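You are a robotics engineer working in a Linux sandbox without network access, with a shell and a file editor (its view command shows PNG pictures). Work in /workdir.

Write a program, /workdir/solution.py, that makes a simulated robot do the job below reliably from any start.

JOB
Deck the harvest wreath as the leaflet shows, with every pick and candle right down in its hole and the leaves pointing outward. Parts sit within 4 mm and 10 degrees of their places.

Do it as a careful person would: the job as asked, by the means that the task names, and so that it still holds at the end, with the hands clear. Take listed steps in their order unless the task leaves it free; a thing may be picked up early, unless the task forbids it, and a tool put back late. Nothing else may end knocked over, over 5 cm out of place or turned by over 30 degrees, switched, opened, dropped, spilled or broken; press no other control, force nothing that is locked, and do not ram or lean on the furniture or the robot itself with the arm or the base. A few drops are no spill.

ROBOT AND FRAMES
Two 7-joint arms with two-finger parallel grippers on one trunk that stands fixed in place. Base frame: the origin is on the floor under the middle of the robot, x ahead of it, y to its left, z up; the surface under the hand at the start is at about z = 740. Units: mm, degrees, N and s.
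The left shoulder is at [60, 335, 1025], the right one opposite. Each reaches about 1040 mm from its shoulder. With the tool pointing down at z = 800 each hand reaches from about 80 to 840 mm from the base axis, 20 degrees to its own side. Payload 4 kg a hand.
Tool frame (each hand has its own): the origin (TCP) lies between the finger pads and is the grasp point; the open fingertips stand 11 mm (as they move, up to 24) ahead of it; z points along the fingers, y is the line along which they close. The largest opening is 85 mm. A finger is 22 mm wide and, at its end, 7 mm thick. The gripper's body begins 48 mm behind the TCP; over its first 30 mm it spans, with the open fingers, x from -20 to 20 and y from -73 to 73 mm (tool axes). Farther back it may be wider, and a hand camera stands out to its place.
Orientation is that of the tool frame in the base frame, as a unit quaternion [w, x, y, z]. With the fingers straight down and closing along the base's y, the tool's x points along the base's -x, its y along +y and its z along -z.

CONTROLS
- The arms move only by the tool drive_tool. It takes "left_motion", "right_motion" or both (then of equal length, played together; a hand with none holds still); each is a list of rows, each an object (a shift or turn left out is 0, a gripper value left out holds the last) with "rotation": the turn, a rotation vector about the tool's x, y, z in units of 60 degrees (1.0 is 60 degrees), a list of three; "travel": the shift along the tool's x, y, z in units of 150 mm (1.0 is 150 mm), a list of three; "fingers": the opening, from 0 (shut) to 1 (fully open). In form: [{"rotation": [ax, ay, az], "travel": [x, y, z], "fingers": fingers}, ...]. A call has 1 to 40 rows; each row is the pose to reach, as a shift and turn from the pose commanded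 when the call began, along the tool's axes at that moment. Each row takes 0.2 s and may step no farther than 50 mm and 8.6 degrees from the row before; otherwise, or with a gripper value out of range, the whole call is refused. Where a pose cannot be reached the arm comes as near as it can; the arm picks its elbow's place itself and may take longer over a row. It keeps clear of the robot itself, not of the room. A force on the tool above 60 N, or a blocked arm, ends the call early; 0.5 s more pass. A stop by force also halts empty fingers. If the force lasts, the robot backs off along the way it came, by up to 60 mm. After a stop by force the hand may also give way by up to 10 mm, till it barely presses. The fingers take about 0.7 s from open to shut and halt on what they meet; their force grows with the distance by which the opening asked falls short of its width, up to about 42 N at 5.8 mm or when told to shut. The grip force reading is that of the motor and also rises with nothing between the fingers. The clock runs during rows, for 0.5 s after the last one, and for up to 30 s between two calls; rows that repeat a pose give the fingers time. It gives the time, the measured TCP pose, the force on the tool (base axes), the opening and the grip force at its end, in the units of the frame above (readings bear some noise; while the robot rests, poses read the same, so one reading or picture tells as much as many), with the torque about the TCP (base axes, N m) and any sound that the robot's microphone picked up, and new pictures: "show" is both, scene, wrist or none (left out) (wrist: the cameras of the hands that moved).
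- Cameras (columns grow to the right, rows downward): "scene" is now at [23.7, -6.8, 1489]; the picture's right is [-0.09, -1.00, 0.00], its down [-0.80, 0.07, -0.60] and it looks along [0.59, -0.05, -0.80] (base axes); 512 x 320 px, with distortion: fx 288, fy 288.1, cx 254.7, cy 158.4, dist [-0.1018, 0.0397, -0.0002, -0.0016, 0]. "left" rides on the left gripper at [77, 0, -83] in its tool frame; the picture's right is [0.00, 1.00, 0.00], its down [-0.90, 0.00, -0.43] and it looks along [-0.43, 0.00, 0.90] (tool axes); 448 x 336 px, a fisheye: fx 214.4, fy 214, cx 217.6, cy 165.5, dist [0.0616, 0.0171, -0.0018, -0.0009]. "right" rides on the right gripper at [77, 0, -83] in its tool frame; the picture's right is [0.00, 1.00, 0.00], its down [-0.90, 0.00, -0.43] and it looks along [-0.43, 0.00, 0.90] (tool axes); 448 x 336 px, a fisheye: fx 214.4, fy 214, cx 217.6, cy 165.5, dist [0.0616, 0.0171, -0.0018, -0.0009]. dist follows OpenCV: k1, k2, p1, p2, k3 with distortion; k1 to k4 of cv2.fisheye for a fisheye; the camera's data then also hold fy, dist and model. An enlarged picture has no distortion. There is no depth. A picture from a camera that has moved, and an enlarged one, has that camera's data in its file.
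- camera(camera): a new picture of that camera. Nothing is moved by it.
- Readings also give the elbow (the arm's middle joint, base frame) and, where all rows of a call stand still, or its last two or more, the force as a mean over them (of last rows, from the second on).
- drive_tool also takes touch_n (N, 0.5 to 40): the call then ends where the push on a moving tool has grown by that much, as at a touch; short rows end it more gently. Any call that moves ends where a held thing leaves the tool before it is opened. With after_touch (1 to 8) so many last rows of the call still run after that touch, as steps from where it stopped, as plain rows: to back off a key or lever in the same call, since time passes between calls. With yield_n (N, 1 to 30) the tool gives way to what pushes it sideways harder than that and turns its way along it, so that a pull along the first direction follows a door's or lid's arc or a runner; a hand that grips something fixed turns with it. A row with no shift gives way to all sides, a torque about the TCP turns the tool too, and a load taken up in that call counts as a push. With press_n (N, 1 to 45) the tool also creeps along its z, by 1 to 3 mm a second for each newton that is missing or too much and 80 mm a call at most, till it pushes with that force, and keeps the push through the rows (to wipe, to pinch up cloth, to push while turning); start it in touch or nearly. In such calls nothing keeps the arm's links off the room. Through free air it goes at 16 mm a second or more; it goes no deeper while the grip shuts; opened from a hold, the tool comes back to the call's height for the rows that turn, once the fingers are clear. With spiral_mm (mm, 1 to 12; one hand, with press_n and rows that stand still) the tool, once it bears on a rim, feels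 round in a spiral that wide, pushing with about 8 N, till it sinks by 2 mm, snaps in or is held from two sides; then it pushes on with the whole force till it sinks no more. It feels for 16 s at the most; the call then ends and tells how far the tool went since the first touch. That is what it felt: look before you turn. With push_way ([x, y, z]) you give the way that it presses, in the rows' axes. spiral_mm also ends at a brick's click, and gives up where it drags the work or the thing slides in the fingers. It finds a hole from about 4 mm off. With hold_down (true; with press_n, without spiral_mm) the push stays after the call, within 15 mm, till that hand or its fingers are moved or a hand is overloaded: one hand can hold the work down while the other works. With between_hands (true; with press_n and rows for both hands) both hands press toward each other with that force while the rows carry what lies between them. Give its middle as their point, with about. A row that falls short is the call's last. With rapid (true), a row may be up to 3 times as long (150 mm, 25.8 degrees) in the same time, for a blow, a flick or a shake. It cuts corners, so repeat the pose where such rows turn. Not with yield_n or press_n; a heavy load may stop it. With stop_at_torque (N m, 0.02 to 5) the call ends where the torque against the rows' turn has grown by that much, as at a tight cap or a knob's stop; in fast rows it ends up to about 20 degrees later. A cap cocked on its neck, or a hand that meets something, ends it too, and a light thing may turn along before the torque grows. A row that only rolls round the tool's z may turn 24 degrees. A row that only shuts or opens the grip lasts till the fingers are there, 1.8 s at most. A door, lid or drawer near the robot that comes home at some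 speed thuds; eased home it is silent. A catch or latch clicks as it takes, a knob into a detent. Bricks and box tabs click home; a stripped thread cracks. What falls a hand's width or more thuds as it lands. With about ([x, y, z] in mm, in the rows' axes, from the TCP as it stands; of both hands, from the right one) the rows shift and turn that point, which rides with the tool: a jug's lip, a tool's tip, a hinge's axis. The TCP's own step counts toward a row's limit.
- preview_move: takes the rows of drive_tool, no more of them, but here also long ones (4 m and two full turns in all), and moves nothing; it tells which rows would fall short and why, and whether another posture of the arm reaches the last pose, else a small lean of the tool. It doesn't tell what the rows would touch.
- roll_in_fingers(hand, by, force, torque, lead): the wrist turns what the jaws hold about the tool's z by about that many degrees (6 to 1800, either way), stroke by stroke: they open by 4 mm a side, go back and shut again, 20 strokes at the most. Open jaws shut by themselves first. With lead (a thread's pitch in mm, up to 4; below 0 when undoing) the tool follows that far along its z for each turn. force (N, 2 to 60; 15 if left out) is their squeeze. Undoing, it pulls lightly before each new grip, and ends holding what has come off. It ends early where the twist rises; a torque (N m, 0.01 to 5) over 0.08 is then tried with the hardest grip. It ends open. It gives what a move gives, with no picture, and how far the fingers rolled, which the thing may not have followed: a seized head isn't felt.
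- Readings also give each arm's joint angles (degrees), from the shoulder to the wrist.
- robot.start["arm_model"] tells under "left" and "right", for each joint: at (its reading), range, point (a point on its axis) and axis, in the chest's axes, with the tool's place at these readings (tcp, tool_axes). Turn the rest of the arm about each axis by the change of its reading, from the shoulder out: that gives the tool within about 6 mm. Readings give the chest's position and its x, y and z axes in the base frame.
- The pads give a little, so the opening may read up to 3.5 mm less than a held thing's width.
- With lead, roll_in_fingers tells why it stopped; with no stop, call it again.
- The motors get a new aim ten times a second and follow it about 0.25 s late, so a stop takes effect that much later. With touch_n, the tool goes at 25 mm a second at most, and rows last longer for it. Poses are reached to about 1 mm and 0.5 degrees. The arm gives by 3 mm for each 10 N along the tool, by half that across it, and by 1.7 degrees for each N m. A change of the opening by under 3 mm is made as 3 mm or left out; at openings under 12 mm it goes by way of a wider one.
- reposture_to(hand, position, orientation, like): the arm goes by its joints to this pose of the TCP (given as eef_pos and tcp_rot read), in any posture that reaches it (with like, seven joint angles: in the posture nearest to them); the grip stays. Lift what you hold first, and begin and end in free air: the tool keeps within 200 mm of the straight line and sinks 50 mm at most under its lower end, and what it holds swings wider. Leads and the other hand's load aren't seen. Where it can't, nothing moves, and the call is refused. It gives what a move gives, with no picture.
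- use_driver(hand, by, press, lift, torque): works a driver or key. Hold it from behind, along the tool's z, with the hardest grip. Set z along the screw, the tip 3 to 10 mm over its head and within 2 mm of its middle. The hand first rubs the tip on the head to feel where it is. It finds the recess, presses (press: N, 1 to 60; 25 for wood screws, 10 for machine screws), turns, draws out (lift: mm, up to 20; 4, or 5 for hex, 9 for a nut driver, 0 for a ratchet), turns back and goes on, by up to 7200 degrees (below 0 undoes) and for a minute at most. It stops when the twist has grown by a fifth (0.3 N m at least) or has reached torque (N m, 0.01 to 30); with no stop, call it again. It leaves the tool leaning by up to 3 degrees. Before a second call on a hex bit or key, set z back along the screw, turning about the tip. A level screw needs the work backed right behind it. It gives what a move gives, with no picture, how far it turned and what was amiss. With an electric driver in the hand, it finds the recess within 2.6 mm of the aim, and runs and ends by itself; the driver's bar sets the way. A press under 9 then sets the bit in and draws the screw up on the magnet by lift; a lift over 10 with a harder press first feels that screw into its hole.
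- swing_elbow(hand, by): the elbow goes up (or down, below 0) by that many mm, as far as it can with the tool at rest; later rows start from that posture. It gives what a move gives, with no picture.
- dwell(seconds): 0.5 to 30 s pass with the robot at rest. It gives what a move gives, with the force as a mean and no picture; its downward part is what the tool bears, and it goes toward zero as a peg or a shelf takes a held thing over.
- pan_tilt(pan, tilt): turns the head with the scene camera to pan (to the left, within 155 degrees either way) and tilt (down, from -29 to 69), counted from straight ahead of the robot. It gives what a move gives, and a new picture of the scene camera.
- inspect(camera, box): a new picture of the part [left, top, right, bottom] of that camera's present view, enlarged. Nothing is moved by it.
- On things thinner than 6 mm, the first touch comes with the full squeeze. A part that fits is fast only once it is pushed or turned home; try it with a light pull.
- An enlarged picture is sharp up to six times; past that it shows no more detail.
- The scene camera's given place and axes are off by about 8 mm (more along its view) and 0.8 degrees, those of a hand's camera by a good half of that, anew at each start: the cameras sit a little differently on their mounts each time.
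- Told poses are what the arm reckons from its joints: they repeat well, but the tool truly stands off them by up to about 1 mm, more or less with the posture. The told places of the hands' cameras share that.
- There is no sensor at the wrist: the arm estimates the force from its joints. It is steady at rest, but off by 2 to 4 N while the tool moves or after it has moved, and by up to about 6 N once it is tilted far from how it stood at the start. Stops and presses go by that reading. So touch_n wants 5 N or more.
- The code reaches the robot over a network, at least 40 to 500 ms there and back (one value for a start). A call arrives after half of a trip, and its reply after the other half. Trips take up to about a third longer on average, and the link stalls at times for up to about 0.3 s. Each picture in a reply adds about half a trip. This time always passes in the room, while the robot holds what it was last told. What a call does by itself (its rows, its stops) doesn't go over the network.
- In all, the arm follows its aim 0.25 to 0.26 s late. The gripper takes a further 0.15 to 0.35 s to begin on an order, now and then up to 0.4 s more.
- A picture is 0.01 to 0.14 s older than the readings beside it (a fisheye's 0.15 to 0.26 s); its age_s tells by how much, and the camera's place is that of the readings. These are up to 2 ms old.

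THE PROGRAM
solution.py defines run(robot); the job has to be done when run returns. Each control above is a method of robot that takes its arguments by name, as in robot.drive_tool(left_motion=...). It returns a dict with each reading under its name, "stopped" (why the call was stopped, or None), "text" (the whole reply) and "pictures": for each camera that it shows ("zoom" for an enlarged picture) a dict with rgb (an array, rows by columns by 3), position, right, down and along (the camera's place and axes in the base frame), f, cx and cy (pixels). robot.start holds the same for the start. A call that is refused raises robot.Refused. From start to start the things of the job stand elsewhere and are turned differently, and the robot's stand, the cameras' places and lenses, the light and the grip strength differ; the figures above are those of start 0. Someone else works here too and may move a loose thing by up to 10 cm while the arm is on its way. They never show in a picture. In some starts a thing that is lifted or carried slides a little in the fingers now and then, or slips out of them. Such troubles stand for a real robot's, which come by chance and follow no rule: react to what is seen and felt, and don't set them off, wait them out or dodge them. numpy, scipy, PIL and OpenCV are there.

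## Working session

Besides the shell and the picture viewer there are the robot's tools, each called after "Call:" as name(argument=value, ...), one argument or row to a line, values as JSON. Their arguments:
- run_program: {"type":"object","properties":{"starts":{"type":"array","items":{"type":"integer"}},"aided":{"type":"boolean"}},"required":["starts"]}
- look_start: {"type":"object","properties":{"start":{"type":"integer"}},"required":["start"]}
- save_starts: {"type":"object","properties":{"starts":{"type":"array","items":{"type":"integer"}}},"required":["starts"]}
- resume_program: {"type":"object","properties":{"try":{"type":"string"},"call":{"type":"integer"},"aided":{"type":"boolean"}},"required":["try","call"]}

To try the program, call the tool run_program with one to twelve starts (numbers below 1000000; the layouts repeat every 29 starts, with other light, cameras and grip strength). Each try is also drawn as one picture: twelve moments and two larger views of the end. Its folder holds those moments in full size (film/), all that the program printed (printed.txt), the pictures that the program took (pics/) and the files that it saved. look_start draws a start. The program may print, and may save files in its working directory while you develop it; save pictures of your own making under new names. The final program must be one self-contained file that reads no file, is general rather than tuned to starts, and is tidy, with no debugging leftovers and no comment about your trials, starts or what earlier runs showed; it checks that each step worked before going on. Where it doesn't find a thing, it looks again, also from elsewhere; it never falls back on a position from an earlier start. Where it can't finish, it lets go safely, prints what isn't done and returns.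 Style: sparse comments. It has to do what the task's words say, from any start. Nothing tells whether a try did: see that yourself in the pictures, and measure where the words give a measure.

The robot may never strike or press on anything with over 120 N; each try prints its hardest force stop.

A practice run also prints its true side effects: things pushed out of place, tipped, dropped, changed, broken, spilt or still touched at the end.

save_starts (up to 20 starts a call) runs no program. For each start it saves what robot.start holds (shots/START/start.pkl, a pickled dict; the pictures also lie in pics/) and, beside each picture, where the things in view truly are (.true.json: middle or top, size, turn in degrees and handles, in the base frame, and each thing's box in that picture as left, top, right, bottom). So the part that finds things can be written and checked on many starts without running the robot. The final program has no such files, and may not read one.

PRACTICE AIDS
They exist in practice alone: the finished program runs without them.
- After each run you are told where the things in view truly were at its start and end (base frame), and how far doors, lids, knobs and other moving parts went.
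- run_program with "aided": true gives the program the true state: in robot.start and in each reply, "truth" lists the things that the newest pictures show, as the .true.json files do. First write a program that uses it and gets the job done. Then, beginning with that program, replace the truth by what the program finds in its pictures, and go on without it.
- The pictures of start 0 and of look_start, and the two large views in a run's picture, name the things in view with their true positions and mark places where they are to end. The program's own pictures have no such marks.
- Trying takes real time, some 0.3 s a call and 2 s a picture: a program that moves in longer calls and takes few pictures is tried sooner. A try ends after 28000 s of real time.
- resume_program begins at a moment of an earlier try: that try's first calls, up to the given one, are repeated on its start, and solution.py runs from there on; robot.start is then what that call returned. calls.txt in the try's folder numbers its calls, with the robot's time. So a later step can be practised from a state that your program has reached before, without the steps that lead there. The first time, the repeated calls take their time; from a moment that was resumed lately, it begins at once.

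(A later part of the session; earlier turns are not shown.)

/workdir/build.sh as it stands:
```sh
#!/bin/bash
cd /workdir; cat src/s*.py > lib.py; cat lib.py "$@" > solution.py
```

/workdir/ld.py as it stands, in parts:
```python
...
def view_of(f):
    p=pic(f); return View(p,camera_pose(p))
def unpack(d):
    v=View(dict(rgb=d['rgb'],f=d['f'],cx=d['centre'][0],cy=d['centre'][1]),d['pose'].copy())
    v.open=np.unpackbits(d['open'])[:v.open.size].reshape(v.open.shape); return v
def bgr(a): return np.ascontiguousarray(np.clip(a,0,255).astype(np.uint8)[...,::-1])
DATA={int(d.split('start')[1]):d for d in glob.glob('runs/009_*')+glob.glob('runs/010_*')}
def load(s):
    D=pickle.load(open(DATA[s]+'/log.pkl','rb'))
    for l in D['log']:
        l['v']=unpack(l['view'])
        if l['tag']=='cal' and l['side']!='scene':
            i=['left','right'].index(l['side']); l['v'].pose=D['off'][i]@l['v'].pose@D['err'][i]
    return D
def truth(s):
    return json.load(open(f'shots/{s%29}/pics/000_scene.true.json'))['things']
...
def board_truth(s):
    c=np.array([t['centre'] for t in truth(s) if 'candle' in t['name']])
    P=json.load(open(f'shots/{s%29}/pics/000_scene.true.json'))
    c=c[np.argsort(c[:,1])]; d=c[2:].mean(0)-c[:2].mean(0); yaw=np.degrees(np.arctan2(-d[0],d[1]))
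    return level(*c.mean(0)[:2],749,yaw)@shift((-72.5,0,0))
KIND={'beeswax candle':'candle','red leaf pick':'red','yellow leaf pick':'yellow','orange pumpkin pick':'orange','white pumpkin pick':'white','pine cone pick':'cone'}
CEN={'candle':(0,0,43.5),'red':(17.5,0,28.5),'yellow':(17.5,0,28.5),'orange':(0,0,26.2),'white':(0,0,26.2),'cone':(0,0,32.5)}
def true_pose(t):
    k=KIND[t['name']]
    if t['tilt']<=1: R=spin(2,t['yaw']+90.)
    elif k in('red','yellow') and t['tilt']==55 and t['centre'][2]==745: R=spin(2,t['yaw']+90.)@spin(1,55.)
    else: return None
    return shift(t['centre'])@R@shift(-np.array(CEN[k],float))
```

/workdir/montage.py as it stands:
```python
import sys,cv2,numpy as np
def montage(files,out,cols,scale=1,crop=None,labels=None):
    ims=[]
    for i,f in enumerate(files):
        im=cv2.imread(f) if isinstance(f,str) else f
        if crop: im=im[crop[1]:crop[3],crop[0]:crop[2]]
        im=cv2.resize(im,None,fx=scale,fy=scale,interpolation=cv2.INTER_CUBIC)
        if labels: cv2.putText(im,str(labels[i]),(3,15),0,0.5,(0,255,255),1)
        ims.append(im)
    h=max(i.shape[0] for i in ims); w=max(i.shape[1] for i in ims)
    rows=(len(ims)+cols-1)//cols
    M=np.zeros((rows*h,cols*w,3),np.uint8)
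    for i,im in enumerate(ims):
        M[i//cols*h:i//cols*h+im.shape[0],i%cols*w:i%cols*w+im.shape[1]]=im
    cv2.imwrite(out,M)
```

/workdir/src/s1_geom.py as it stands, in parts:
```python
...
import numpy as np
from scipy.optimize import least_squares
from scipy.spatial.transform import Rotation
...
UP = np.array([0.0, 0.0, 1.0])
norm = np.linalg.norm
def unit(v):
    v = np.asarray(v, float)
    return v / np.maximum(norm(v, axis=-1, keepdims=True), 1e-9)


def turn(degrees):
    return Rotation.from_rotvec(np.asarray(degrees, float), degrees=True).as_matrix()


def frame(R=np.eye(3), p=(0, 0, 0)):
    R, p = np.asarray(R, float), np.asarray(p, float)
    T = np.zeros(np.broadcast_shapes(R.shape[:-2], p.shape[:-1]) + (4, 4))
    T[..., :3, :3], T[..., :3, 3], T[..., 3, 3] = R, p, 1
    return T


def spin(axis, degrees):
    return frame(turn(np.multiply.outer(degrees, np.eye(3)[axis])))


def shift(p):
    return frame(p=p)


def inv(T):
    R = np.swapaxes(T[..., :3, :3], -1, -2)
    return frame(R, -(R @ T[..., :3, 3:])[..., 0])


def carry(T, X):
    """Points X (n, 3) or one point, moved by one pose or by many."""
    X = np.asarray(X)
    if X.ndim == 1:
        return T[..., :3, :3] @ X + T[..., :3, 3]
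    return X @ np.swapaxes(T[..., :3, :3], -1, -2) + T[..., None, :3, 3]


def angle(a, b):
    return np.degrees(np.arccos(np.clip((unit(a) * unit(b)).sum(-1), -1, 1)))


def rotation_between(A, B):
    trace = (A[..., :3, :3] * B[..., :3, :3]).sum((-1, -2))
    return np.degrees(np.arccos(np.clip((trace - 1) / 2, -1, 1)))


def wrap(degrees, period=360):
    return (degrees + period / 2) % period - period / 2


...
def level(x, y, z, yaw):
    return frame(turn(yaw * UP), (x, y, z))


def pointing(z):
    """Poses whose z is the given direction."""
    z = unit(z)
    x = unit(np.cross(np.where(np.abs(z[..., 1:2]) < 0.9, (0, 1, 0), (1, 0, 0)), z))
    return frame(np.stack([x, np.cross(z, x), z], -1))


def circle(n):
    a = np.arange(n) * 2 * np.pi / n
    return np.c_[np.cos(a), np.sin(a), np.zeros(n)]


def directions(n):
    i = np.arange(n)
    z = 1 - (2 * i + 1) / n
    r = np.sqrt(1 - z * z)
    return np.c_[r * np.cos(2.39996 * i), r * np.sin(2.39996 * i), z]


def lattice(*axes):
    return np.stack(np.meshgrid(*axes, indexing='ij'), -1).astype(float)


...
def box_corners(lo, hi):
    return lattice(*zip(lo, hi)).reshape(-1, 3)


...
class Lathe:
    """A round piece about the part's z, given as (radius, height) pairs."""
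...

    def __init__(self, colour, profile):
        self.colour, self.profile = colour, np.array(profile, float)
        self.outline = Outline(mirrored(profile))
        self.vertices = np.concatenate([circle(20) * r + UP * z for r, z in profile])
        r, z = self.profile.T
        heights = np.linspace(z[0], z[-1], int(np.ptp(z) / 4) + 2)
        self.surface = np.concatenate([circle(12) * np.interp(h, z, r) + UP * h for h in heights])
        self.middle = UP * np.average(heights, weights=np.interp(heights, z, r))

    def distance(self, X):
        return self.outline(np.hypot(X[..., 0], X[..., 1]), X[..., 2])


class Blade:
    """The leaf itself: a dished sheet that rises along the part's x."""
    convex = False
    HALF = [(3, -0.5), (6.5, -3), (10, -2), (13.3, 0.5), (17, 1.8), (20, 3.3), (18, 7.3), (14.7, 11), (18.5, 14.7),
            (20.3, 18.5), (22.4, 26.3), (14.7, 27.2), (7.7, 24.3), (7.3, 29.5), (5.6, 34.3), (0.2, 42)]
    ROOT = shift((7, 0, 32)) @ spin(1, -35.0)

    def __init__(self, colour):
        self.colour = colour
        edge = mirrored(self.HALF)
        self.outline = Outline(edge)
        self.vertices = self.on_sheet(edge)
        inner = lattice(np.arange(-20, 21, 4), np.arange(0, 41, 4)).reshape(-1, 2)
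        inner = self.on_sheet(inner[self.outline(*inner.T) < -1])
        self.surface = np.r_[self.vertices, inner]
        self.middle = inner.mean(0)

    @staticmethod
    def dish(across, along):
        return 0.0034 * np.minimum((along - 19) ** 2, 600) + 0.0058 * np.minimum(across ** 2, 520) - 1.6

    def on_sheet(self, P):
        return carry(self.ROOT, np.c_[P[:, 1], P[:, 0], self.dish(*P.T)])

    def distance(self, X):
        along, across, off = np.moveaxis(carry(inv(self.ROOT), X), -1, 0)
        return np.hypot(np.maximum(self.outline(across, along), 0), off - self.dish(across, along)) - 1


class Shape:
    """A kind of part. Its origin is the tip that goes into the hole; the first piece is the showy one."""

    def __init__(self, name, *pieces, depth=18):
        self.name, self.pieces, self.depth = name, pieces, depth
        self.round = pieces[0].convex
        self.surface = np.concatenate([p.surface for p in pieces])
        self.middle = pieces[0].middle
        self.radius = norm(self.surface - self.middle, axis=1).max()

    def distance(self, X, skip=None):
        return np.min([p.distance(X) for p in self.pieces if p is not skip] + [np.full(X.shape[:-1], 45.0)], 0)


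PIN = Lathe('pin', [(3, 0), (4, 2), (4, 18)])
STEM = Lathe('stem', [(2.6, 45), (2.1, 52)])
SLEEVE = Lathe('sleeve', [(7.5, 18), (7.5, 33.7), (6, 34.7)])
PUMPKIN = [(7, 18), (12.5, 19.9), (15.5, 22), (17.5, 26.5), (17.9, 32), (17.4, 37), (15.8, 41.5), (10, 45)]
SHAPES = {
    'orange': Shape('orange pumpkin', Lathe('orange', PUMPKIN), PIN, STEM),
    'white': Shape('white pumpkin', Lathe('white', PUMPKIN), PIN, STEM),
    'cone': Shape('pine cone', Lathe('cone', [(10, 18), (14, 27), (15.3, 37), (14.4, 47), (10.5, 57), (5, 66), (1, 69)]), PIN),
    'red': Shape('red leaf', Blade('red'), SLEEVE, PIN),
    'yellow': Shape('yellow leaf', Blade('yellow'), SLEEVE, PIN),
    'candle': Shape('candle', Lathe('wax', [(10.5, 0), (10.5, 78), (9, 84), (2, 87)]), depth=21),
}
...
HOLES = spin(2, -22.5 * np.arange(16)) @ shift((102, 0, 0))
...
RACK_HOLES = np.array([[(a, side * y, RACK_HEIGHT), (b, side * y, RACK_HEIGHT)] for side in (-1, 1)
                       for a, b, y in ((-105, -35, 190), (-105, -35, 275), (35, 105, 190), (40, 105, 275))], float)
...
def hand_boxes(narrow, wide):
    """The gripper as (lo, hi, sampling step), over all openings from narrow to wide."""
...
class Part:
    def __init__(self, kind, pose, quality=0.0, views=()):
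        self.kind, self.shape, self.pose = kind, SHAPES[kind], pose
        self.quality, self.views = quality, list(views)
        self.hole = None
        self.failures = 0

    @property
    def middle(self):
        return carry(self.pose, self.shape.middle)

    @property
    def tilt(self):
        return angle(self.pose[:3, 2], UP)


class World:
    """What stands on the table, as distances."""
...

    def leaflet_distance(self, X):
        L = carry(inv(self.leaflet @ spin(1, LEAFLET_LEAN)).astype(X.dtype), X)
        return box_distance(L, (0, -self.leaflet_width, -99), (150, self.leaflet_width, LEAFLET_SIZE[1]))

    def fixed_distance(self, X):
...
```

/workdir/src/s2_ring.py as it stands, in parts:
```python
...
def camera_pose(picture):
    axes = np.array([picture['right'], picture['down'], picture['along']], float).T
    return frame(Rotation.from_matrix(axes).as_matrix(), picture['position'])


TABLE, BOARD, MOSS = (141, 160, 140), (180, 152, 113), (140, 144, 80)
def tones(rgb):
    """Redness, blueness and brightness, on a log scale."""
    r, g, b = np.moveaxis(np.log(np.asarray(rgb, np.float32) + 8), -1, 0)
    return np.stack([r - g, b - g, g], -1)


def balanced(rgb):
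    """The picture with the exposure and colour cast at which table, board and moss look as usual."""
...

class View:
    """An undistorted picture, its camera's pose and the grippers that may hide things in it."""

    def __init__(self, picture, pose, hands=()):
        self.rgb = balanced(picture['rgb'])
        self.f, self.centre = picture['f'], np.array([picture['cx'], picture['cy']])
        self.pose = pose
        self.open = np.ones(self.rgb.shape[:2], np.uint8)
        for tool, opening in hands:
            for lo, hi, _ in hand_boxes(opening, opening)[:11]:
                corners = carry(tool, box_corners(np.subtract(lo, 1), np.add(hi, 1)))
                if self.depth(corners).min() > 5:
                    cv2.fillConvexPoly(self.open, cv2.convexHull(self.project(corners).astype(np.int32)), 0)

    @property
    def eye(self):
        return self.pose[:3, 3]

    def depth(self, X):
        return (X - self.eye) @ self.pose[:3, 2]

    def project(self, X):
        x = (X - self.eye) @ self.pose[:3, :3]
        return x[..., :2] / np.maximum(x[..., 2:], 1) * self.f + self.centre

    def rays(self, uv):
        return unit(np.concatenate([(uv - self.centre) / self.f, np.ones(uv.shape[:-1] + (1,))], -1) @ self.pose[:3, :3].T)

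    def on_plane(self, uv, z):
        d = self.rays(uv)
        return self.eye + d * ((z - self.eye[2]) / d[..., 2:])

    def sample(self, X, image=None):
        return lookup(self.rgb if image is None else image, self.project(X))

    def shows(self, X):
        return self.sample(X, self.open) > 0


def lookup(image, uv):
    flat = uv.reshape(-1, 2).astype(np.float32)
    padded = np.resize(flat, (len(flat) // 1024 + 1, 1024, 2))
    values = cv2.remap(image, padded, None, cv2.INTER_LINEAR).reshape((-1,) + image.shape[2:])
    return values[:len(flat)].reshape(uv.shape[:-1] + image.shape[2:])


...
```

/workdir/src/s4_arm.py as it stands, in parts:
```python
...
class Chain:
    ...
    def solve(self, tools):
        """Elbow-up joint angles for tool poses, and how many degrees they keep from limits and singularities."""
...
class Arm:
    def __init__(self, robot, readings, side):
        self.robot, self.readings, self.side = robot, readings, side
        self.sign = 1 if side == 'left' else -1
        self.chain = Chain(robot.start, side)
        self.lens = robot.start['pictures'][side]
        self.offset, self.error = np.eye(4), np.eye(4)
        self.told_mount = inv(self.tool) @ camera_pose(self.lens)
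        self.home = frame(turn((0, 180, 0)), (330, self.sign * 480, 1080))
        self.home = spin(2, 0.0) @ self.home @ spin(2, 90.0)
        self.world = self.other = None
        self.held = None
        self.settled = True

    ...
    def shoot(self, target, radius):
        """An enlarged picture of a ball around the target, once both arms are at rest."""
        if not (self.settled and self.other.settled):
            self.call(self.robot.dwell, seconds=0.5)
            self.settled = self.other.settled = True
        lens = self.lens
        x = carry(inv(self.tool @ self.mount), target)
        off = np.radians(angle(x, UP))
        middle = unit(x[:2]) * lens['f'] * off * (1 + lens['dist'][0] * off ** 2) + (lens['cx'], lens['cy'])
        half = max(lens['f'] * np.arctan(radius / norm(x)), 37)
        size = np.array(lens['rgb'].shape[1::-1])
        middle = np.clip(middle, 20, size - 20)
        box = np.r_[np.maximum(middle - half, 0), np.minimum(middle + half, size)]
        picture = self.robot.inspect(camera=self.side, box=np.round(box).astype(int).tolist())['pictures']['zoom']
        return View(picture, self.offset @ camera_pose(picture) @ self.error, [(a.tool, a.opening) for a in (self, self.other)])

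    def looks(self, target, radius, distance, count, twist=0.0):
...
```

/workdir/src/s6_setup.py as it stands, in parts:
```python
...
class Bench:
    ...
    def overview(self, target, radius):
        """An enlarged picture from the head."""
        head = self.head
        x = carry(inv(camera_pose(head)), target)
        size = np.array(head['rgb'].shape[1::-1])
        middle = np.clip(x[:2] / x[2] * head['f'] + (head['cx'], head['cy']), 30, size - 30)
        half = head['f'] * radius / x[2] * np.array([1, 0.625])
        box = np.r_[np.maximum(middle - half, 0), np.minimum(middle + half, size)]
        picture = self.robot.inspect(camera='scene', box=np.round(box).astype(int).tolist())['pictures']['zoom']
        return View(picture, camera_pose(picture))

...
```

```bash
cd /workdir; python3 - <<'EOF'
s=open('src/s1_geom.py').read()
s=s.replace('''        return self.outline(np.hypot(X[..., 0], X[..., 1]), X[..., 2])
''','''        return self.outline(np.hypot(X[..., 0], X[..., 1]), X[..., 2])

    def nearness(self, eye):
        return self.middle[2] * np.sign(eye[2] - 30)
''')
s=s.replace('''off - self.dish(across, along)) - 1
''','''off - self.dish(across, along)) - 1

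    def nearness(self, eye):
        return 99 * np.sign(eye[0] - 7)
''')
open('src/s1_geom.py','w').write(s)
s=open('src/s2_ring.py').read()
old=s[s.index("class View:"):s.index("    @property\n    def eye")]
new='''class View:
    """An undistorted picture, its camera's pose and where no gripper hides the scene."""

    def __init__(self, rgb, f, centre, pose, open=None):
        self.rgb, self.f, self.centre, self.pose = rgb, f, np.array(centre, float), pose
        self.open = np.ones(rgb.shape[:2], np.uint8) if open is None else open

    @classmethod
    def of(cls, picture, pose):
        return cls(balanced(picture['rgb']), picture['f'], (picture['cx'], picture['cy']), pose)

    def hide_hand(self, tool, opening):
        for lo, hi, _ in hand_boxes(opening, opening)[:11]:
            corners = carry(tool, box_corners(np.subtract(lo, 1), np.add(hi, 1)))
            if self.depth(corners).min() > 5:
                cv2.fillConvexPoly(self.open, cv2.convexHull(self.project(corners).astype(np.int32)), 0)

    def close_up(self, target, radius, grain):
        """The same view turned to the target, with so many mm to a pixel there."""
        n = int(radius / grain)
        near = View(self.rgb, norm(target - self.eye) / grain, (n, n), shift(self.eye) @ pointing(target - self.eye))
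        uv = self.project(self.eye + 500 * near.rays(lattice(*[np.arange(2 * n + 1)] * 2)[..., ::-1]))
        blur = 0.4 * self.f / near.f
        near.rgb = lookup(cv2.GaussianBlur(self.rgb, (0, 0), blur) if blur > 0.6 else self.rgb, uv)
        near.open = (lookup(self.open.astype(np.float32), uv) > 0.99).astype(np.uint8)
        return near

'''
s=s.replace(old,new)
open('src/s2_ring.py','w').write(s)
s=open('src/s4_arm.py').read()
s=s.replace('''        return View(picture, self.offset @ camera_pose(picture) @ self.error, [(a.tool, a.opening) for a in (self, self.other)])
''','''        view = View.of(picture, self.offset @ camera_pose(picture) @ self.error)
        for arm in (self, self.other):
            view.hide_hand(arm.tool, arm.opening)
        return view
''')
s=s.replace('''        self.home = frame(turn((0, 180, 0)), (330, self.sign * 480, 1080))
        self.home = spin(2, 0.0) @ self.home @ spin(2, 90.0)
''','''        self.home = frame(turn((0, 180, 0)), (330, self.sign * 480, 1080)) @ spin(2, 90.0)
''')
open('src/s4_arm.py','w').write(s)
s=open('src/s6_setup.py').read()
s=s.replace("return View(picture, camera_pose(picture))","return View.of(picture, camera_pose(picture))")
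open('src/s6_setup.py','w').write(s)
s=open('ld.py').read()
s=s.replace("return View(p,camera_pose(p))","return View.of(p,camera_pose(p))").replace("v=View(dict(","v=View.of(dict(")
open('ld.py','w').write(s)
EOF
cat > src/s3_parts.py <<'EOF'
# ---------------------------------------------------------------- parts in pictures

# Each material from its shadow to its highlight, and how far it strays in redness and blueness.
SHADES = {
    'orange': ([(105, 52, 13), (200, 105, 31), (235, 156, 76), (264, 193, 110)], (0.07, 0.12)),
    'white': ([(110, 96, 72), (199, 183, 154), (230, 227, 212), (272, 272, 261)], (0.03, 0.045)),
    'stem': ([(45, 40, 20), (105, 97, 60), (160, 152, 105)], (0.04, 0.07)),
    'cone': ([(25, 14, 6), (59, 40, 26), (115, 83, 58), (170, 126, 92)], (0.055, 0.065)),
    'red': ([(110, 38, 25), (199, 71, 47), (226, 98, 62), (250, 135, 105)], (0.12, 0.11)),
    'yellow': ([(120, 88, 22), (226, 174, 58), (250, 215, 95), (272, 252, 135)], (0.06, 0.13)),
    'sleeve': ([(45, 31, 21), (89, 64, 47), (141, 102, 79), (175, 130, 100)], (0.035, 0.035)),
    'wax': ([(95, 70, 33), (163, 128, 67), (213, 176, 100), (251, 232, 156), (265, 262, 205)], (0.04, 0.06)),
    'pin': ([(80, 63, 42), (201, 170, 124), (250, 220, 165), (265, 245, 200)], (0.035, 0.04)),
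    'rack': ([(80, 58, 32), (125, 93, 56), (229, 191, 131), (262, 228, 166)], (0.035, 0.05)),
    'table': ([(30, 35, 28), TABLE, (190, 210, 190)], (0.03, 0.03)),
    'moss': ([(30, 32, 17), MOSS, (175, 180, 105)], (0.03, 0.05)),
}
TONE_FIRST, TONE_STEP, TONE_BINS = np.array([-0.4, -1.9, 2.2]), np.array([0.025, 0.035, 0.1]), (76, 64, 38)
SURE = 2.5


def tone_bins(rgb):
    index = np.round((tones(rgb) - TONE_FIRST) / TONE_STEP).astype(int)
    return np.ravel_multi_index(np.moveaxis(index, -1, 0), TONE_BINS, mode='clip')


def density(bins, spread):
    counts = np.bincount(bins.ravel(), minlength=np.prod(TONE_BINS)).reshape(TONE_BINS).astype(np.float32)
    return gaussian_filter(counts / max(bins.size, 1), spread / TONE_STEP, mode='constant').ravel()


@lru_cache(maxsize=None)
def material(colour):
    shades, spread = SHADES[colour]
    run = np.concatenate([np.geomspace(a, b, 40) for a, b in zip(shades, shades[1:])])
    return density(tone_bins(run), np.array([*spread, 0.12]))


def odds_maps(view, colours, context):
    """For each material, the log odds that a pixel shows it rather than what the context shows."""
    bins = tone_bins(view.rgb)
    usual = density(bins[(view.open > 0) & context], np.array([0.025, 0.035, 0.1])) + 1e-5
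    maps = {}
    for colour in colours:
        others = 0.02 * sum(material(other) for other in SHADES if other != colour)
        odds = np.clip(np.log((material(colour) + 5e-7) / (usual + others)), -SURE, SURE)
        maps[colour] = odds[bins] * view.open
    return maps


class Sight:
    """A close-up of one part, ready for comparing it with the part's shape."""

    def __init__(self, view, shape, middle, grain, slack=0.3):
        self.view, self.shape, self.grain, self.slack = view.close_up(middle, shape.radius + 22, grain), shape, grain, slack
        apart = norm(lattice(*[np.arange(len(self.view.rgb))] * 2) - self.view.centre, axis=-1) * grain
        maps = odds_maps(self.view, [p.colour for p in shape.pieces], apart > shape.radius + 3)
        self.odds = [maps[p.colour] for p in shape.pieces]
        self.stack = np.array([np.zeros_like(self.odds[0])] + self.odds)

    def outlines(self, pose, sunk):
        """The pieces' outlines from the farthest to the nearest; what is sunk in a hole is left out."""
        eye = (self.view.eye - pose[:3, 3]) @ pose[:3, :3]
        for i, piece in sorted(enumerate(self.shape.pieces), key=lambda item: item[1].nearness(eye)):
            if piece.vertices[-1, 2] > sunk + 4:
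                X = carry(pose, np.maximum(piece.vertices, (-99, -99, sunk)))
                uv = self.view.project(X)
                order = cv2.convexHull(uv.astype(np.float32), returnPoints=False)[:, 0] if piece.convex else slice(None)
                yield i, X[order], uv[order]

    def paint(self, outlines):
        labels = np.zeros(self.view.open.shape, np.uint8)
        for i, _, uv in outlines:
            cv2.fillPoly(labels, [(uv * 8).astype(np.int32)], i + 1, shift=3)
        return labels.ravel()

    def evidence(self, pose, sunk):
        """The odds summed over the part's picture, per square mm."""
        labels = self.paint(self.outlines(pose, sunk))
        inside = np.flatnonzero(labels)
        return self.stack.reshape(len(self.stack), -1)[labels[inside], inside].sum() * self.grain ** 2

    def edges(self, pose, sunk, reach):
        """Points of the outline with their normals, and how far (mm) and how surely the true edge lies from them."""
        outlines = list(self.outlines(pose, sunk))
        labels, found = self.paint(outlines).reshape(self.view.open.shape), []
        layer = np.zeros(5, np.float32)
        layer[[i + 1 for i, _, _ in outlines]] = np.arange(len(outlines)) + 1
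        layers, s = layer[labels], np.linspace(-reach, reach, 25)
        for rank, (i, X, uv) in enumerate(outlines, 1):
            X, step = np.r_[X, X[:1]], np.roll(uv, -1, 0) - uv
            run = np.r_[0, np.cumsum(norm(step, axis=1))] * self.grain
            at = np.arange(0.6, run[-1], 1.5)
            side = np.searchsorted(run, at) - 1
            P = X[side] + (X[side + 1] - X[side]) * ((at - run[side]) / np.diff(run)[side])[:, None]
            normals = unit(step[side, ::-1] * (1, -1)) * np.sign(cv2.contourArea(uv.astype(np.float32), True))
            lines = self.view.project(P)[:, None] + normals[:, None] * np.r_[s, -0.9, 1.2][:, None] / self.grain
            within, beyond = lookup(layers, lines[:, -2:]).T
            keep = (within == rank) & (beyond <= rank - 1) & (lookup(self.view.open, lines[:, -2:]).min(1) > 0)
            lines = lines[keep, :-2]
            if not len(lines):
                continue
            odds, seen = lookup(self.odds[i], lines), lookup(self.view.open, lines)
            slope = norm(np.gradient(lookup(self.view.rgb, lines), axis=1), axis=2) * seen
            score = (np.cumsum(odds, 1) - odds / 2) * 0.3 + 3 * slope / (slope.max(1, keepdims=True) + 6 * reach / 4)
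            weights = np.exp(score - score.max(1, keepdims=True))
            weights /= weights.sum(1, keepdims=True)
            offset = weights @ s
            doubt = np.sqrt(np.maximum(weights @ s ** 2 - offset ** 2, 0)) + 9 * np.maximum(np.abs(offset) - 0.8 * reach, 0)
            found.append((P[keep], normals[keep], offset, np.hypot(doubt, self.shape.pieces[i].rough), np.full(len(offset), i)))
        return [np.concatenate(column) for column in zip(*found)] if found else None


def refine(sights, pose, sunk=0.0, reaches=(7, 5, 4, 3, 2.5, 2, 2)):
    """The pose at which the part's outlines lie on the edges in all sights, and the share that does in each."""
    shape, first = sights[0].shape, pose
    shares = np.zeros(len(sights))
    for reach in reaches:
        middle, rows, misses, sigmas = carry(pose, shape.middle), [], [], []
        for k, sight in enumerate(sights):
            edges = sight.edges(pose, sunk, reach)
            if edges is not None:
                X, normals, offset, sigma, _ = edges
                view = sight.view
                x = carry(inv(view.pose), X)
                push = np.c_[normals, -(normals * x[:, :2]).sum(1) / x[:, 2]] @ view.pose[:3, :3].T * (view.f * sight.grain / x[:, 2:])
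                row = np.zeros((len(X), 6 + 2 * len(sights)))
                row[:, :6], row[:, 6 + 2 * k:8 + 2 * k] = np.c_[push, np.cross(X - middle, push)], normals
                rows.append(row), misses.append(offset), sigmas.append(sigma)
                shares[k] = np.mean((np.abs(offset) < 0.7 + sigma) & (sigma < 1.3))
        if not rows:
            break
        J, miss, sigma = map(np.concatenate, (rows, misses, sigmas))
        damping = np.diag(1 / np.r_[[5.0] * 3, [0.15] * 3, np.repeat([sight.slack for sight in sights], 2)] ** 2)
        step = np.zeros(J.shape[1])
        for k in range(4):
            weights = 0.1 / sigma ** 2 / (1 + ((miss - J @ step) / (sigma + reach / (2 + 3 * k))) ** 2) ** 2
            step = np.linalg.solve(J.T @ (J * weights[:, None]) + damping, J.T @ (weights * miss))
        pose = frame(turn(np.degrees(step[3:6])), middle + step[:3]) @ shift(-middle) @ pose
    return pose, shares


@lru_cache(maxsize=None)
def orientations(is_round):
    if is_round:
        return pointing(directions(260))
    return (pointing(directions(110))[:, None] @ spin(2, np.arange(0, 360, 20.0))).reshape(-1, 4, 4)


def spot_parts(views, kind, middle, radius, world):
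    """Places where several views show the colour of this kind."""
    shape = SHAPES[kind]
    colour = shape.pieces[0].colour
    steps = np.arange(-radius, radius + 1, 4)
    X = lattice(middle[0] + steps, middle[1] + steps, world.table + np.arange(2, 84, 4))
    seen = np.array([view.shows(X) for view in views])
    votes = []
    for view in views:
        likely = (odds_maps(view, [colour], True)[colour] > 0.3).astype(np.float32)
        votes.append(view.sample(X, cv2.GaussianBlur(likely, (0, 0), shape.blob * view.f / view.depth(middle))))
    score = np.exp(np.where(seen, np.log(np.array(votes) + 0.01), 0).sum(0) / np.maximum(seen.sum(0), 1)) * (seen.sum(0) > 1)
    peaks = (score > 0.25) & (score == maximum_filter(score, 5))
    X = X[peaks][np.argsort(-score[peaks])]
    return X[(world.fixed_distance(X) > -3) & (world.leaflet_distance(X) > 6)]


def fit_part(views, kind, middle, world, guesses=()):
    """The part of this kind that best explains the views near that place, or None."""
    shape = SHAPES[kind]
    views = [view for view in views if view.shows(middle + 10 * directions(12)).mean() > 0.8]
    if len(views) < 2:
        return None
    coarse = [Sight(view, shape, middle, 1.3) for view in views]
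    poses = shift(middle) @ orientations(shape.round) @ shift(-shape.middle)
    poses = poses[world.fixed_distance(carry(poses, shape.surface[::9]).reshape(-1, 3)).reshape(len(poses), -1).min(1) > -11]
    scores = np.array([sum(sight.evidence(pose, 0) for sight in coarse) for pose in poses])
    starts = list(guesses) + world.seats_near(shape, middle)
    for _ in range(4 if shape.round else 7):
        if len(poses) and scores.max() > 0:
            starts.append(poses[scores.argmax()])
            other = shape.turned_by(poses, starts[-1]) > 35
            poses, scores = poses[other], scores[other]
    fine = [Sight(view, shape, middle, 0.5) for view in views]
    fits = [judged(fine, kind, refine(fine, pose, world.sunk(pose))[0], world) for pose in starts]
    return max(fits, key=lambda part: part.evidence, default=None)


def judged(sights, kind, pose, world):
    """The part at this pose, with how well the pictures and the things around it bear that out."""
    sunk = world.sunk(pose)
    pose, shares = refine(sights, pose, sunk, (2,))
    part = Part(kind, pose)
    points = part.shape.surface[part.shape.surface[:, 2] > (sunk + 3 if sunk else -1)]
    gap = world.fixed_distance(carry(pose, points)).min()
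    astray = max(-gap - 2.5, 0) + (0 if sunk else max(gap - 4, 0))
    part.evidence = np.mean([sight.evidence(pose, sunk) for sight in sights]) / SURE + 400 * shares.mean() - 25 * astray
    part.quality, part.sunk, part.gap, part.shares = shares.mean(), sunk, gap, shares
    return part


EOF
python3 - <<'EOF'
s=open('/workdir/src/s1_geom.py').read()
s=s.replace("from scipy.optimize","from scipy.ndimage import gaussian_filter, maximum_filter\nfrom scipy.optimize")
s=s.replace('''    def __init__(self, colour, profile):
        self.colour, self.profile = colour, np.array(profile, float)
''','''    def __init__(self, colour, profile, rough=0.3):
        self.colour, self.profile, self.rough = colour, np.array(profile, float), rough
''')
s=s.replace("    convex = False\n","    convex, rough = False, 0.5\n")
s=s.replace("def __init__(self, name, *pieces, depth=18):\n        self.name, self.pieces, self.depth = name, pieces, depth","def __init__(self, name, *pieces, depth=18, blob=8):\n        self.name, self.pieces, self.depth, self.blob = name, pieces, depth, blob")
s=s.replace('''    def distance(self, X, skip=None):
        return np.min([p.distance''','''    def turned_by(self, A, B):
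        return angle(A[..., :3, 2], B[..., :3, 2]) if self.round else rotation_between(A, B)

    def distance(self, X, skip=None):
        return np.min([p.distance''')
s=s.replace("Lathe('orange', PUMPKIN)","Lathe('orange', PUMPKIN, 0.6)").replace("Lathe('white', PUMPKIN)","Lathe('white', PUMPKIN, 0.6)").replace("(5, 66), (1, 69)]), PIN)","(5, 66), (1, 69)], 1.0), PIN)")
s=s.replace("Blade('red'), SLEEVE, PIN)","Blade('red'), SLEEVE, PIN, blob=6)").replace("Blade('yellow'), SLEEVE, PIN)","Blade('yellow'), SLEEVE, PIN, blob=6)").replace("depth=21)","depth=21, blob=7)")
s=s.replace('''    def leaflet_distance(self, X):''','''    def mouths(self):
        """The middles of all holes in the ring and the racks."""
        return np.r_[(self.ring @ HOLES)[:, :3, 3], carry(self.board, RACK_HOLES.reshape(-1, 3))]

    def sunk(self, pose):
        """How deep a part at this pose stands in a hole."""
        mouths = self.mouths()
        x, y, z = carry(inv(pose), mouths[norm(mouths - pose[:3, 3], axis=1).argmin()])
        return z if np.hypot(x, y) < 5 and 2 < z < 27 and pose[2, 2] > 0.9 else 0.0

    def seats_near(self, shape, middle):
        """Upright poses in those holes that put the part's middle near this place."""
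        poses = []
        for mouth in self.mouths():
            pose = level(*mouth - shape.depth * UP, np.degrees(np.arctan2(*(middle - mouth)[1::-1])))
            if norm((carry(pose, shape.middle) - middle) * (1, 1, 0.4)) < 12:
                poses.append(pose)
        return poses

    def leaflet_distance(self, X):''')
open('/workdir/src/s1_geom.py','w').write(s)
EOF
./build.sh
cat >> ld.py <<'EOF'
COL=dict(orange=(0,128,255),white=(255,0,255),cone=(255,255,0),red=(255,0,0),yellow=(255,0,0),candle=(0,160,0))
def draw(im,v,part,sunk=None,col=None,scale=1):
    s=Sight.__new__(Sight); s.view=v; s.shape=part.shape
    for i,X,uv in s.outlines(part.pose,getattr(part,'sunk',0) if sunk is None else sunk):
        cv2.polylines(im,[np.round(((uv+0.5)*scale-0.5)*8).astype(np.int32)],True,col or COL[part.kind],1,cv2.LINE_AA,3)
def match(part,s):
    c=carry(part.pose,np.array(CEN[part.kind],float))
    ts=[t for t in truth(s)[1:] if KIND[t['name']]==part.kind]
    t=min(ts,key=lambda t:norm(c-t['centre'])); d=c-t['centre']
    yaw=np.degrees(np.arctan2(-part.pose[1,1],-part.pose[0,1]))
    return t,d,part.tilt-t['tilt'],(0 if part.shape.round else wrap(yaw-t['yaw']))
EOF
cat > t2.py <<'EOF'
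from ld import *
import sys,time
np.set_printoptions(precision=1,suppress=True,linewidth=200)
for s in map(int,sys.argv[1:]):
    D=load(s); w=World(D['ring']); w.board=board_truth(s); w.leaflet=w.board@shift((170,0,-9))
    ims=[]
    for tag in ('tile right 0','tile right 1','tile left 0','tile left 1'):
        L=[l for l in D['log'] if l['tag']==tag]; V=[l['v'] for l in L]; I=[bgr(v.rgb) for v in V]
        for kind in SHAPES:
            t0=time.time(); C=spot_parts(V,kind,L[0]['target'],L[0]['radius']+20,w)
            for c in C[:8]:
                t1=time.time(); p=fit_part(V,kind,c,w)
                if p is None: continue
                t,d,dt,dy=match(p,s)
                print(s,tag[5:],kind,c,'ev %.0f q %.2f'%(p.evidence,p.quality),'n',len(p.shares),'sunk %.0f gap %.1f'%(p.sunk,p.gap),('OK' if norm(d)<6 else '--'),d,'tilt %d %+.0f yaw %+.0f'%(t['tilt'],dt,dy),'%.1fs'%(time.time()-t1))
                if p.quality>0.5:
                    for im,v in zip(I,V): draw(im,v,p)
        ims+=I
    montage(ims,f'v/f{s}.png',4)
EOF
time python3 t2.py 29
```

```text
29 right 0 orange [ 445. -217.  766.] ev 1198 q 0.83 n 3 sunk 0 gap 0.8 OK [0.1 1.9 0.8] tilt 0 +16 yaw +0 0.2s
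29 right 0 white [ 553. -145.  770.] ev 1136 q 0.85 n 3 sunk 0 gap 0.7 OK [0.1 1.1 1. ] tilt 62 -1 yaw +0 0.2s
29 right 0 cone [ 641. -197.  790.] ev 1073 q 0.72 n 2 sunk 20 gap 4.3 OK [-3.7  0.8 -1.1] tilt 0 +8 yaw +0 0.1s
29 right 0 red [ 421. -381.  754.] ev 1245 q 0.90 n 3 sunk 0 gap -0.1 OK [ 0.5  0.7 -0.7] tilt 55 +2 yaw +0 0.7s
29 right 0 yellow [ 489. -361.  750.] ev 1285 q 0.87 n 3 sunk 0 gap -0.4 OK [ 0.4  0.5 -0.4] tilt 55 +0 yaw +0 0.6s
29 right 1 cone [ 642. -194.  786.] ev 975 q 0.87 n 3 sunk 17 gap 3.8 OK [ 1.1 -0.   1. ] tilt 0 +3 yaw +0 0.2s
29 right 1 cone [ 714. -194.  786.] ev 989 q 0.83 n 3 sunk 17 gap 3.7 -- [70.8  0.9  1.3] tilt 0 +5 yaw +0 0.2s
29 right 1 candle [ 714. -278.  802.] ev 957 q 0.99 n 3 sunk 21 gap 6.3 OK [ 0.8  0.2 -0.8] tilt 0 +0 yaw +0 0.1s
29 right 1 candle [ 646. -282.  798.] ev 1025 q 0.97 n 3 sunk 21 gap 6.2 OK [ 1.1  1.2 -0.8] tilt 0 +1 yaw +0 0.1s
29 left 0 orange [409. 133. 770.] ev 1109 q 0.85 n 2 sunk 0 gap 0.2 OK [0.1 1.6 0.5] tilt 0 +9 yaw +0 0.1s
29 left 0 white [569. 189. 786.] ev 1233 q 0.88 n 3 sunk 17 gap 4.3 OK [0.1 0.6 1.1] tilt 0 +2 yaw +0 0.2s
29 left 0 white [597. 161. 758.] ev 473 q 0.21 n 2 sunk 0 gap -6.7 -- [11.  -6.7 -9.8] tilt 0 +77 yaw +0 0.1s
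29 left 0 cone [569. 269. 782.] ev -484 q 0.14 n 3 sunk 0 gap -9.0 -- [-66.8  87.4  -6.2] tilt 0 +16 yaw +0 0.1s
29 left 0 red [489. 269. 770.] ev 1527 q 0.89 n 3 sunk 0 gap -1.0 OK [-0.1 -0.1 -0.3] tilt 36 -0 yaw +0 0.8s
29 left 0 yellow [573. 289. 790.] ev 1180 q 0.90 n 3 sunk 18 gap 6.0 OK [-0.1  0.4 -0.5] tilt 1 +1 yaw -0 0.8s
29 left 0 candle [645. 269. 786.] ev 1219 q 0.93 n 2 sunk 21 gap 6.2 OK [-0.4  0.2 -0.8] tilt 0 +1 yaw +0 0.1s
29 left 1 white [566. 180. 774.] ev 1421 q 0.96 n 3 sunk 18 gap 3.8 OK [0.2 1.  0.5] tilt 0 +2 yaw +0 0.2s
29 left 1 cone [642. 184. 790.] ev 990 q 0.84 n 3 sunk 18 gap 2.9 OK [0.1 1.5 0.5] tilt 0 +5 yaw +0 0.2s
29 left 1 cone [710. 184. 786.] ev 962 q 0.77 n 3 sunk 20 gap 4.6 OK [-1.   0.1 -1.7] tilt 0 +5 yaw +0 0.2s
29 left 1 candle [710. 272. 806.] ev 993 q 0.95 n 3 sunk 21 gap 6.4 OK [ 0.2 -0.2 -0.8] tilt 0 +0 yaw +0 0.1s
29 left 1 candle [646. 272. 802.] ev 976 q 0.88 n 3 sunk 22 gap 6.1 OK [ 0.4  0.8 -1.1] tilt 0 +0 yaw +0 0.1s
real	0m9.216s
user	0m9.205s
sys	0m0.280s
```

```bash
cd /workdir; cat > t.py <<'EOF'
from ld import *
ims=[]
for s in (29,30,33,35):
    D=load(s)
    for t in truth(s)[1:]:
        T=true_pose(t)
        if T is None or 'pumpkin' not in t['name']: continue
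        p=Part(KIND[t['name']],T)
        for l in D['log']:
            if l['tag'].startswith('tile') and l['v'].shows(p.middle+20*directions(9)).all():
                c=l['v'].close_up(p.middle+UP*5,27,0.24); im=bgr(c.rgb); draw(im,c,p,18,(255,0,0))
                for a,col in ((0,(0,0,255)),(1,(0,255,0))):
                    uv=c.project(carry(T,np.array([(0,0,45),(0,0,45)+np.eye(3)[a]*14]))).astype(int); cv2.circle(im,tuple(uv[1].tolist()),2,col,-1)
                ims.append(im)
montage(ims[:40],'v/a.png',8)
EOF
python3 t.py
```

```text
(no output)
```

View /workdir/v/a.png

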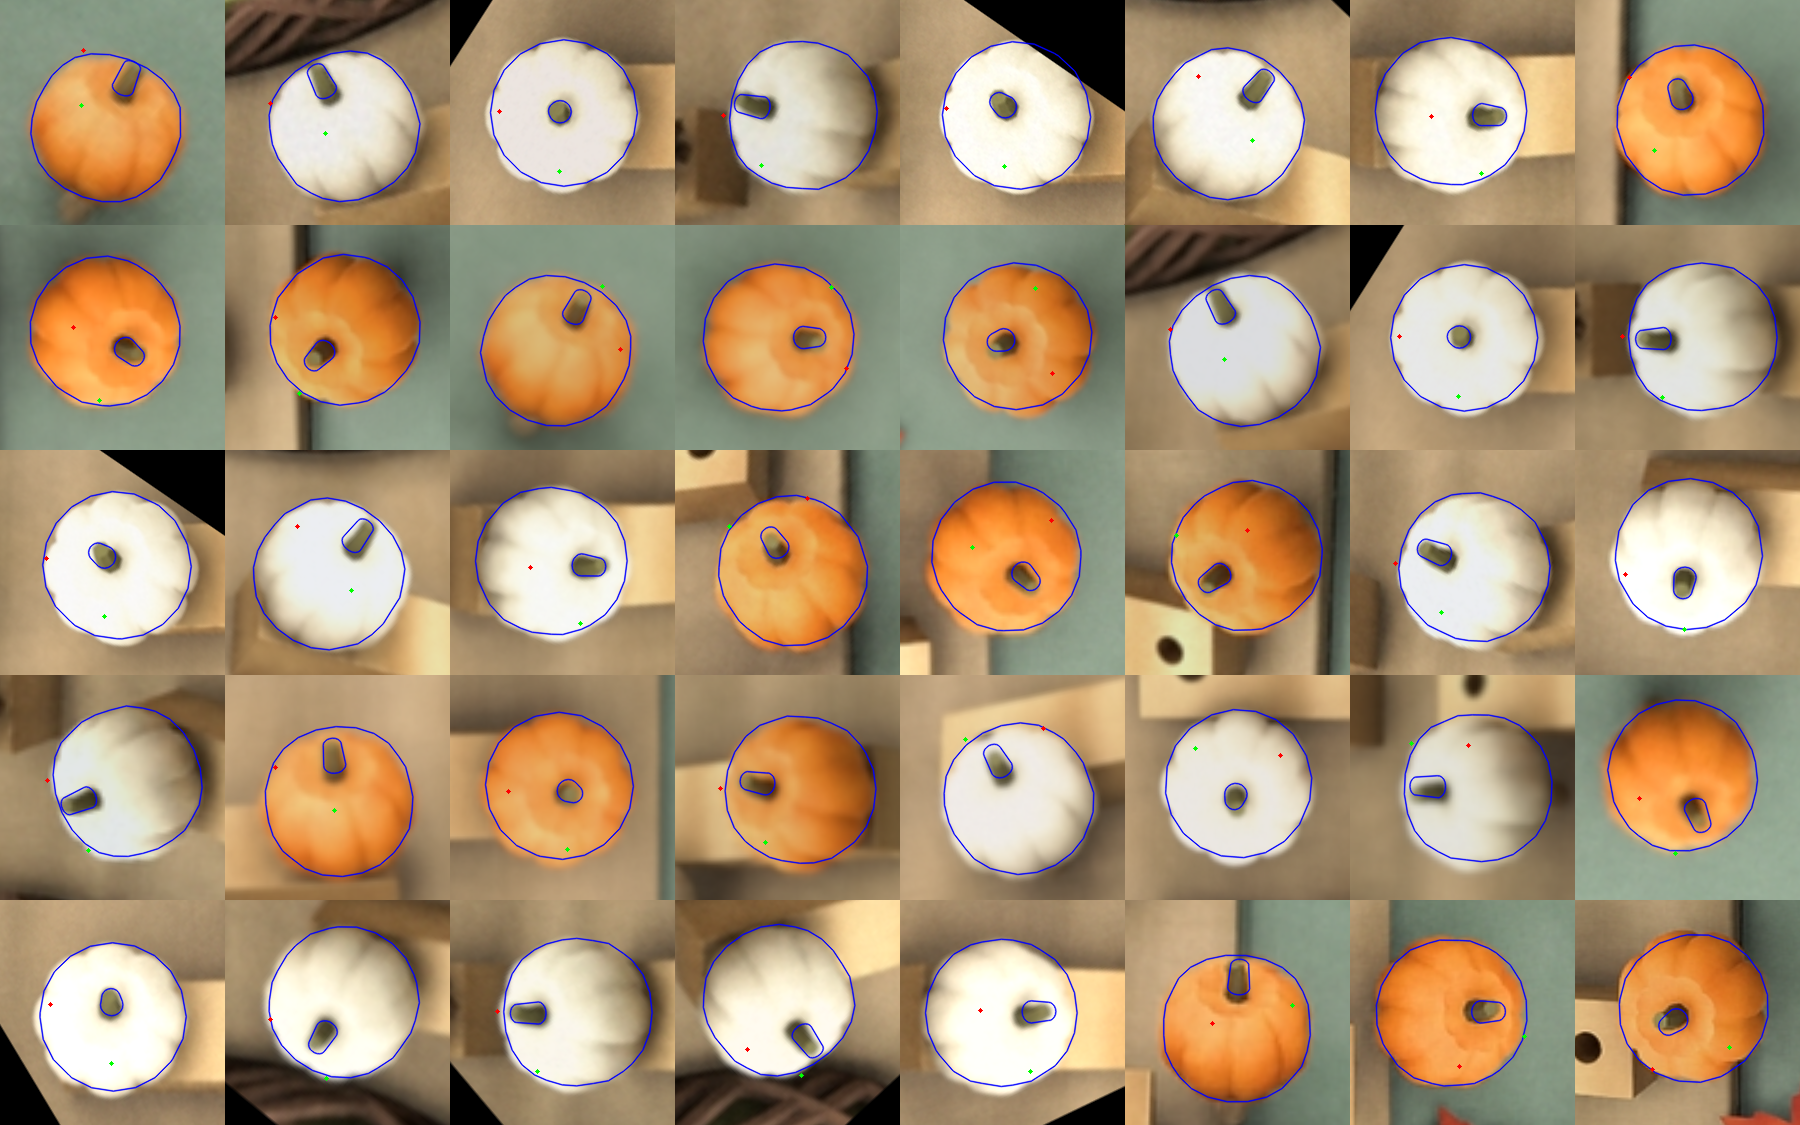

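```bash
cd /workdir; sed -i "s/'stem': (\[(45, 40, 20), (105, 97, 60), (160, 152, 105)\], (0.04, 0.07))/'stem': ([(45, 38, 18), (108, 95, 55), (160, 148, 98)], (0.1, 0.16))/" src/s3_parts.py; sed -i "s/STEM = Lathe('stem', \[(2.6, 45), (2.1, 52)\])/STEM = Lathe('stem', [(2.9, 44), (2.2, 52)])/" src/s1_geom.py; ./build.sh
cat > t2.py <<'EOF'
from ld import *
import sys,time
from multiprocessing import Pool
np.set_printoptions(precision=1,suppress=True,linewidth=200)
def one(s):
    D=load(s); w=World(D['ring']); w.board=board_truth(s); w.leaflet=w.board@shift((170,0,-9))
    out=[]
    for tag in ('tile right 0','tile right 1','tile left 0','tile left 1'):
        L=[l for l in D['log'] if l['tag']==tag]; V=[l['v'] for l in L]
        for kind in SHAPES:
            C=spot_parts(V,kind,L[0]['target'],L[0]['radius']+20,w)
            for c in C[:8]:
                p=fit_part(V,kind,c,w)
                if p is None: continue
                p.shape=None; out.append((s,tag,c,p))
    return out
if __name__=='__main__':
    with Pool(2) as P: R=sum(P.map(one,list(map(int,sys.argv[1:])) or sorted(DATA)),[])
    pickle.dump(R,open('fits.pkl','wb'))
EOF
cat > t3.py <<'EOF'
from ld import *
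np.set_printoptions(precision=1,suppress=True,linewidth=200)
R=pickle.load(open('fits.pkl','rb')); best={}; bad=[]
for s,tag,c,p in R:
    p.shape=SHAPES[p.kind]; t,d,dt,dy=match(p,s)
    b=carry(inv(board_truth(s)),p.middle)
    if p.kind=='cone' and b[0]>70 and b[1]<0 and norm(d)>20: key=(s,'farcone'); d=d*0; dt=p.tilt if p.sunk else 0
    elif norm(d)<8: key=(s,tuple(t['centre']))
    else: bad.append((s,tag,p)); continue
    if key not in best or (len(p.shares),p.evidence)>(len(best[key][0].shares),best[key][0].evidence): best[key]=(p,t,d,dt,dy,tag)
for s in sorted({r[0] for r in R}):
    for t in truth(s)[1:]:
        if (s,tuple(t['centre'])) not in best: print('MISSED',s,t['name'],t['centre'],t['tilt'])
for kind in SHAPES:
    E=np.array([(norm(d),abs(dt),abs(dy),p.quality,p.evidence) for p,t,d,dt,dy,_ in best.values() if p.kind==kind])
    print(kind,len(E),'pos %.1f/%.1f tilt %.1f/%.1f yaw %.1f/%.1f'%tuple(np.c_[E.mean(0),E.max(0)][:3].ravel()),'q min %.2f'%E[:,3].min(),'ev min %.0f'%E[:,4].min(),'| false:',sorted([(round(float(p.quality),2),int(p.evidence)) for s,tag,p in bad if p.kind==kind])[-5:])
show=[]
for (s,_),(p,t,d,dt,dy,tag) in best.items():
    if norm(d)>3.5 or abs(dt)>8 or abs(dy)>6 or p.quality<0.6:
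        print(s,p.kind,t['centre'],'tilt',t['tilt'],d,'%+.0f %+.0f q %.2f n %d sunk %.0f'%(dt,dy,p.quality,len(p.shares),p.sunk)); show.append((s,tag,p))
show+=[b for b in bad if b[2].quality>0.55]
ims=[];lab=[]
for s,tag,p in show[:18]:
    for l in load(s)['log']:
        if l['tag']==tag:
            c=l['v'].close_up(p.middle,50,0.48); im=bgr(c.rgb); draw(im,c,p); ims.append(im); lab.append(f'{s} {p.kind} {p.quality:.2f}')
if ims: montage(ims,'v/a.png',9,labels=lab)
EOF
export OMP_NUM_THREADS=1 OPENBLAS_NUM_THREADS=1; time python3 t2.py; python3 t3.py
```

```text
MISSED 33 orange pumpkin pick [418.0, -175.0, 766.0] 0
orange 27 pos 1.2/4.2 tilt 2.4/5.1 yaw 0.0/0.0 q min 0.71 ev min 1055 | false: []
white 28 pos 1.6/3.8 tilt 2.7/5.7 yaw 0.0/0.0 q min 0.70 ev min 1138 | false: [(0.24, 584), (0.46, 788), (0.49, 232), (0.53, 24), (0.75, 1026)]
cone 56 pos 1.1/3.3 tilt 3.2/11.0 yaw 0.0/0.0 q min 0.70 ev min 797 | false: [(0.34, -345), (0.35, -390), (0.35, -345), (0.35, -177), (0.48, 834)]
red 28 pos 1.3/3.2 tilt 1.3/2.4 yaw 0.4/0.9 q min 0.66 ev min 1020 | false: []
yellow 28 pos 1.5/6.9 tilt 1.5/7.3 yaw 5.6/125.6 q min 0.27 ev min 58 | false: []
candle 56 pos 1.3/3.5 tilt 0.7/1.4 yaw 0.0/0.0 q min 0.86 ev min 817 | false: [(0.34, -426), (0.43, -8), (0.53, 108), (0.64, 859), (0.98, 1115)]
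31 yellow [561.0, 262.0, 772.0] tilt 15 [ 2.3 -5.8  0.2] +3 -126 q 0.27 n 3 sunk 0
34 cone [630.0, -196.0, 783.0] tilt 0 [-1.3  1.2 -1.3] +9 +0 q 0.72 n 3 sunk 20
37 cone [640.0, -205.0, 783.0] tilt 0 [ 0.1 -2.   0.1] +11 +0 q 0.77 n 3 sunk 19
37 white [572.0, 154.0, 776.0] tilt 9 [-0.2  1.3  3.5] +2 +0 q 0.90 n 3 sunk 0
37 yellow [532.0, 311.0, 752.0] tilt 63 [ 5.8  0.7 -3.7] +7 -19 q 0.43 n 3 sunk 0
39 yellow [628.0, 254.0, 763.0] tilt 36 [ 0.7 -2.1  0.1] +7 -3 q 0.58 n 3 sunk 0
54 orange [418.0, 107.0, 766.0] tilt 0 [1.9 0.2 3.7] +5 +0 q 0.71 n 3 sunk 0
54 white [559.0, 154.0, 775.0] tilt 0 [0.6 0.6 3.7] +2 +0 q 0.70 n 3 sunk 0
real	1m17.168s
user	2m17.088s
sys	0m3.015s
```

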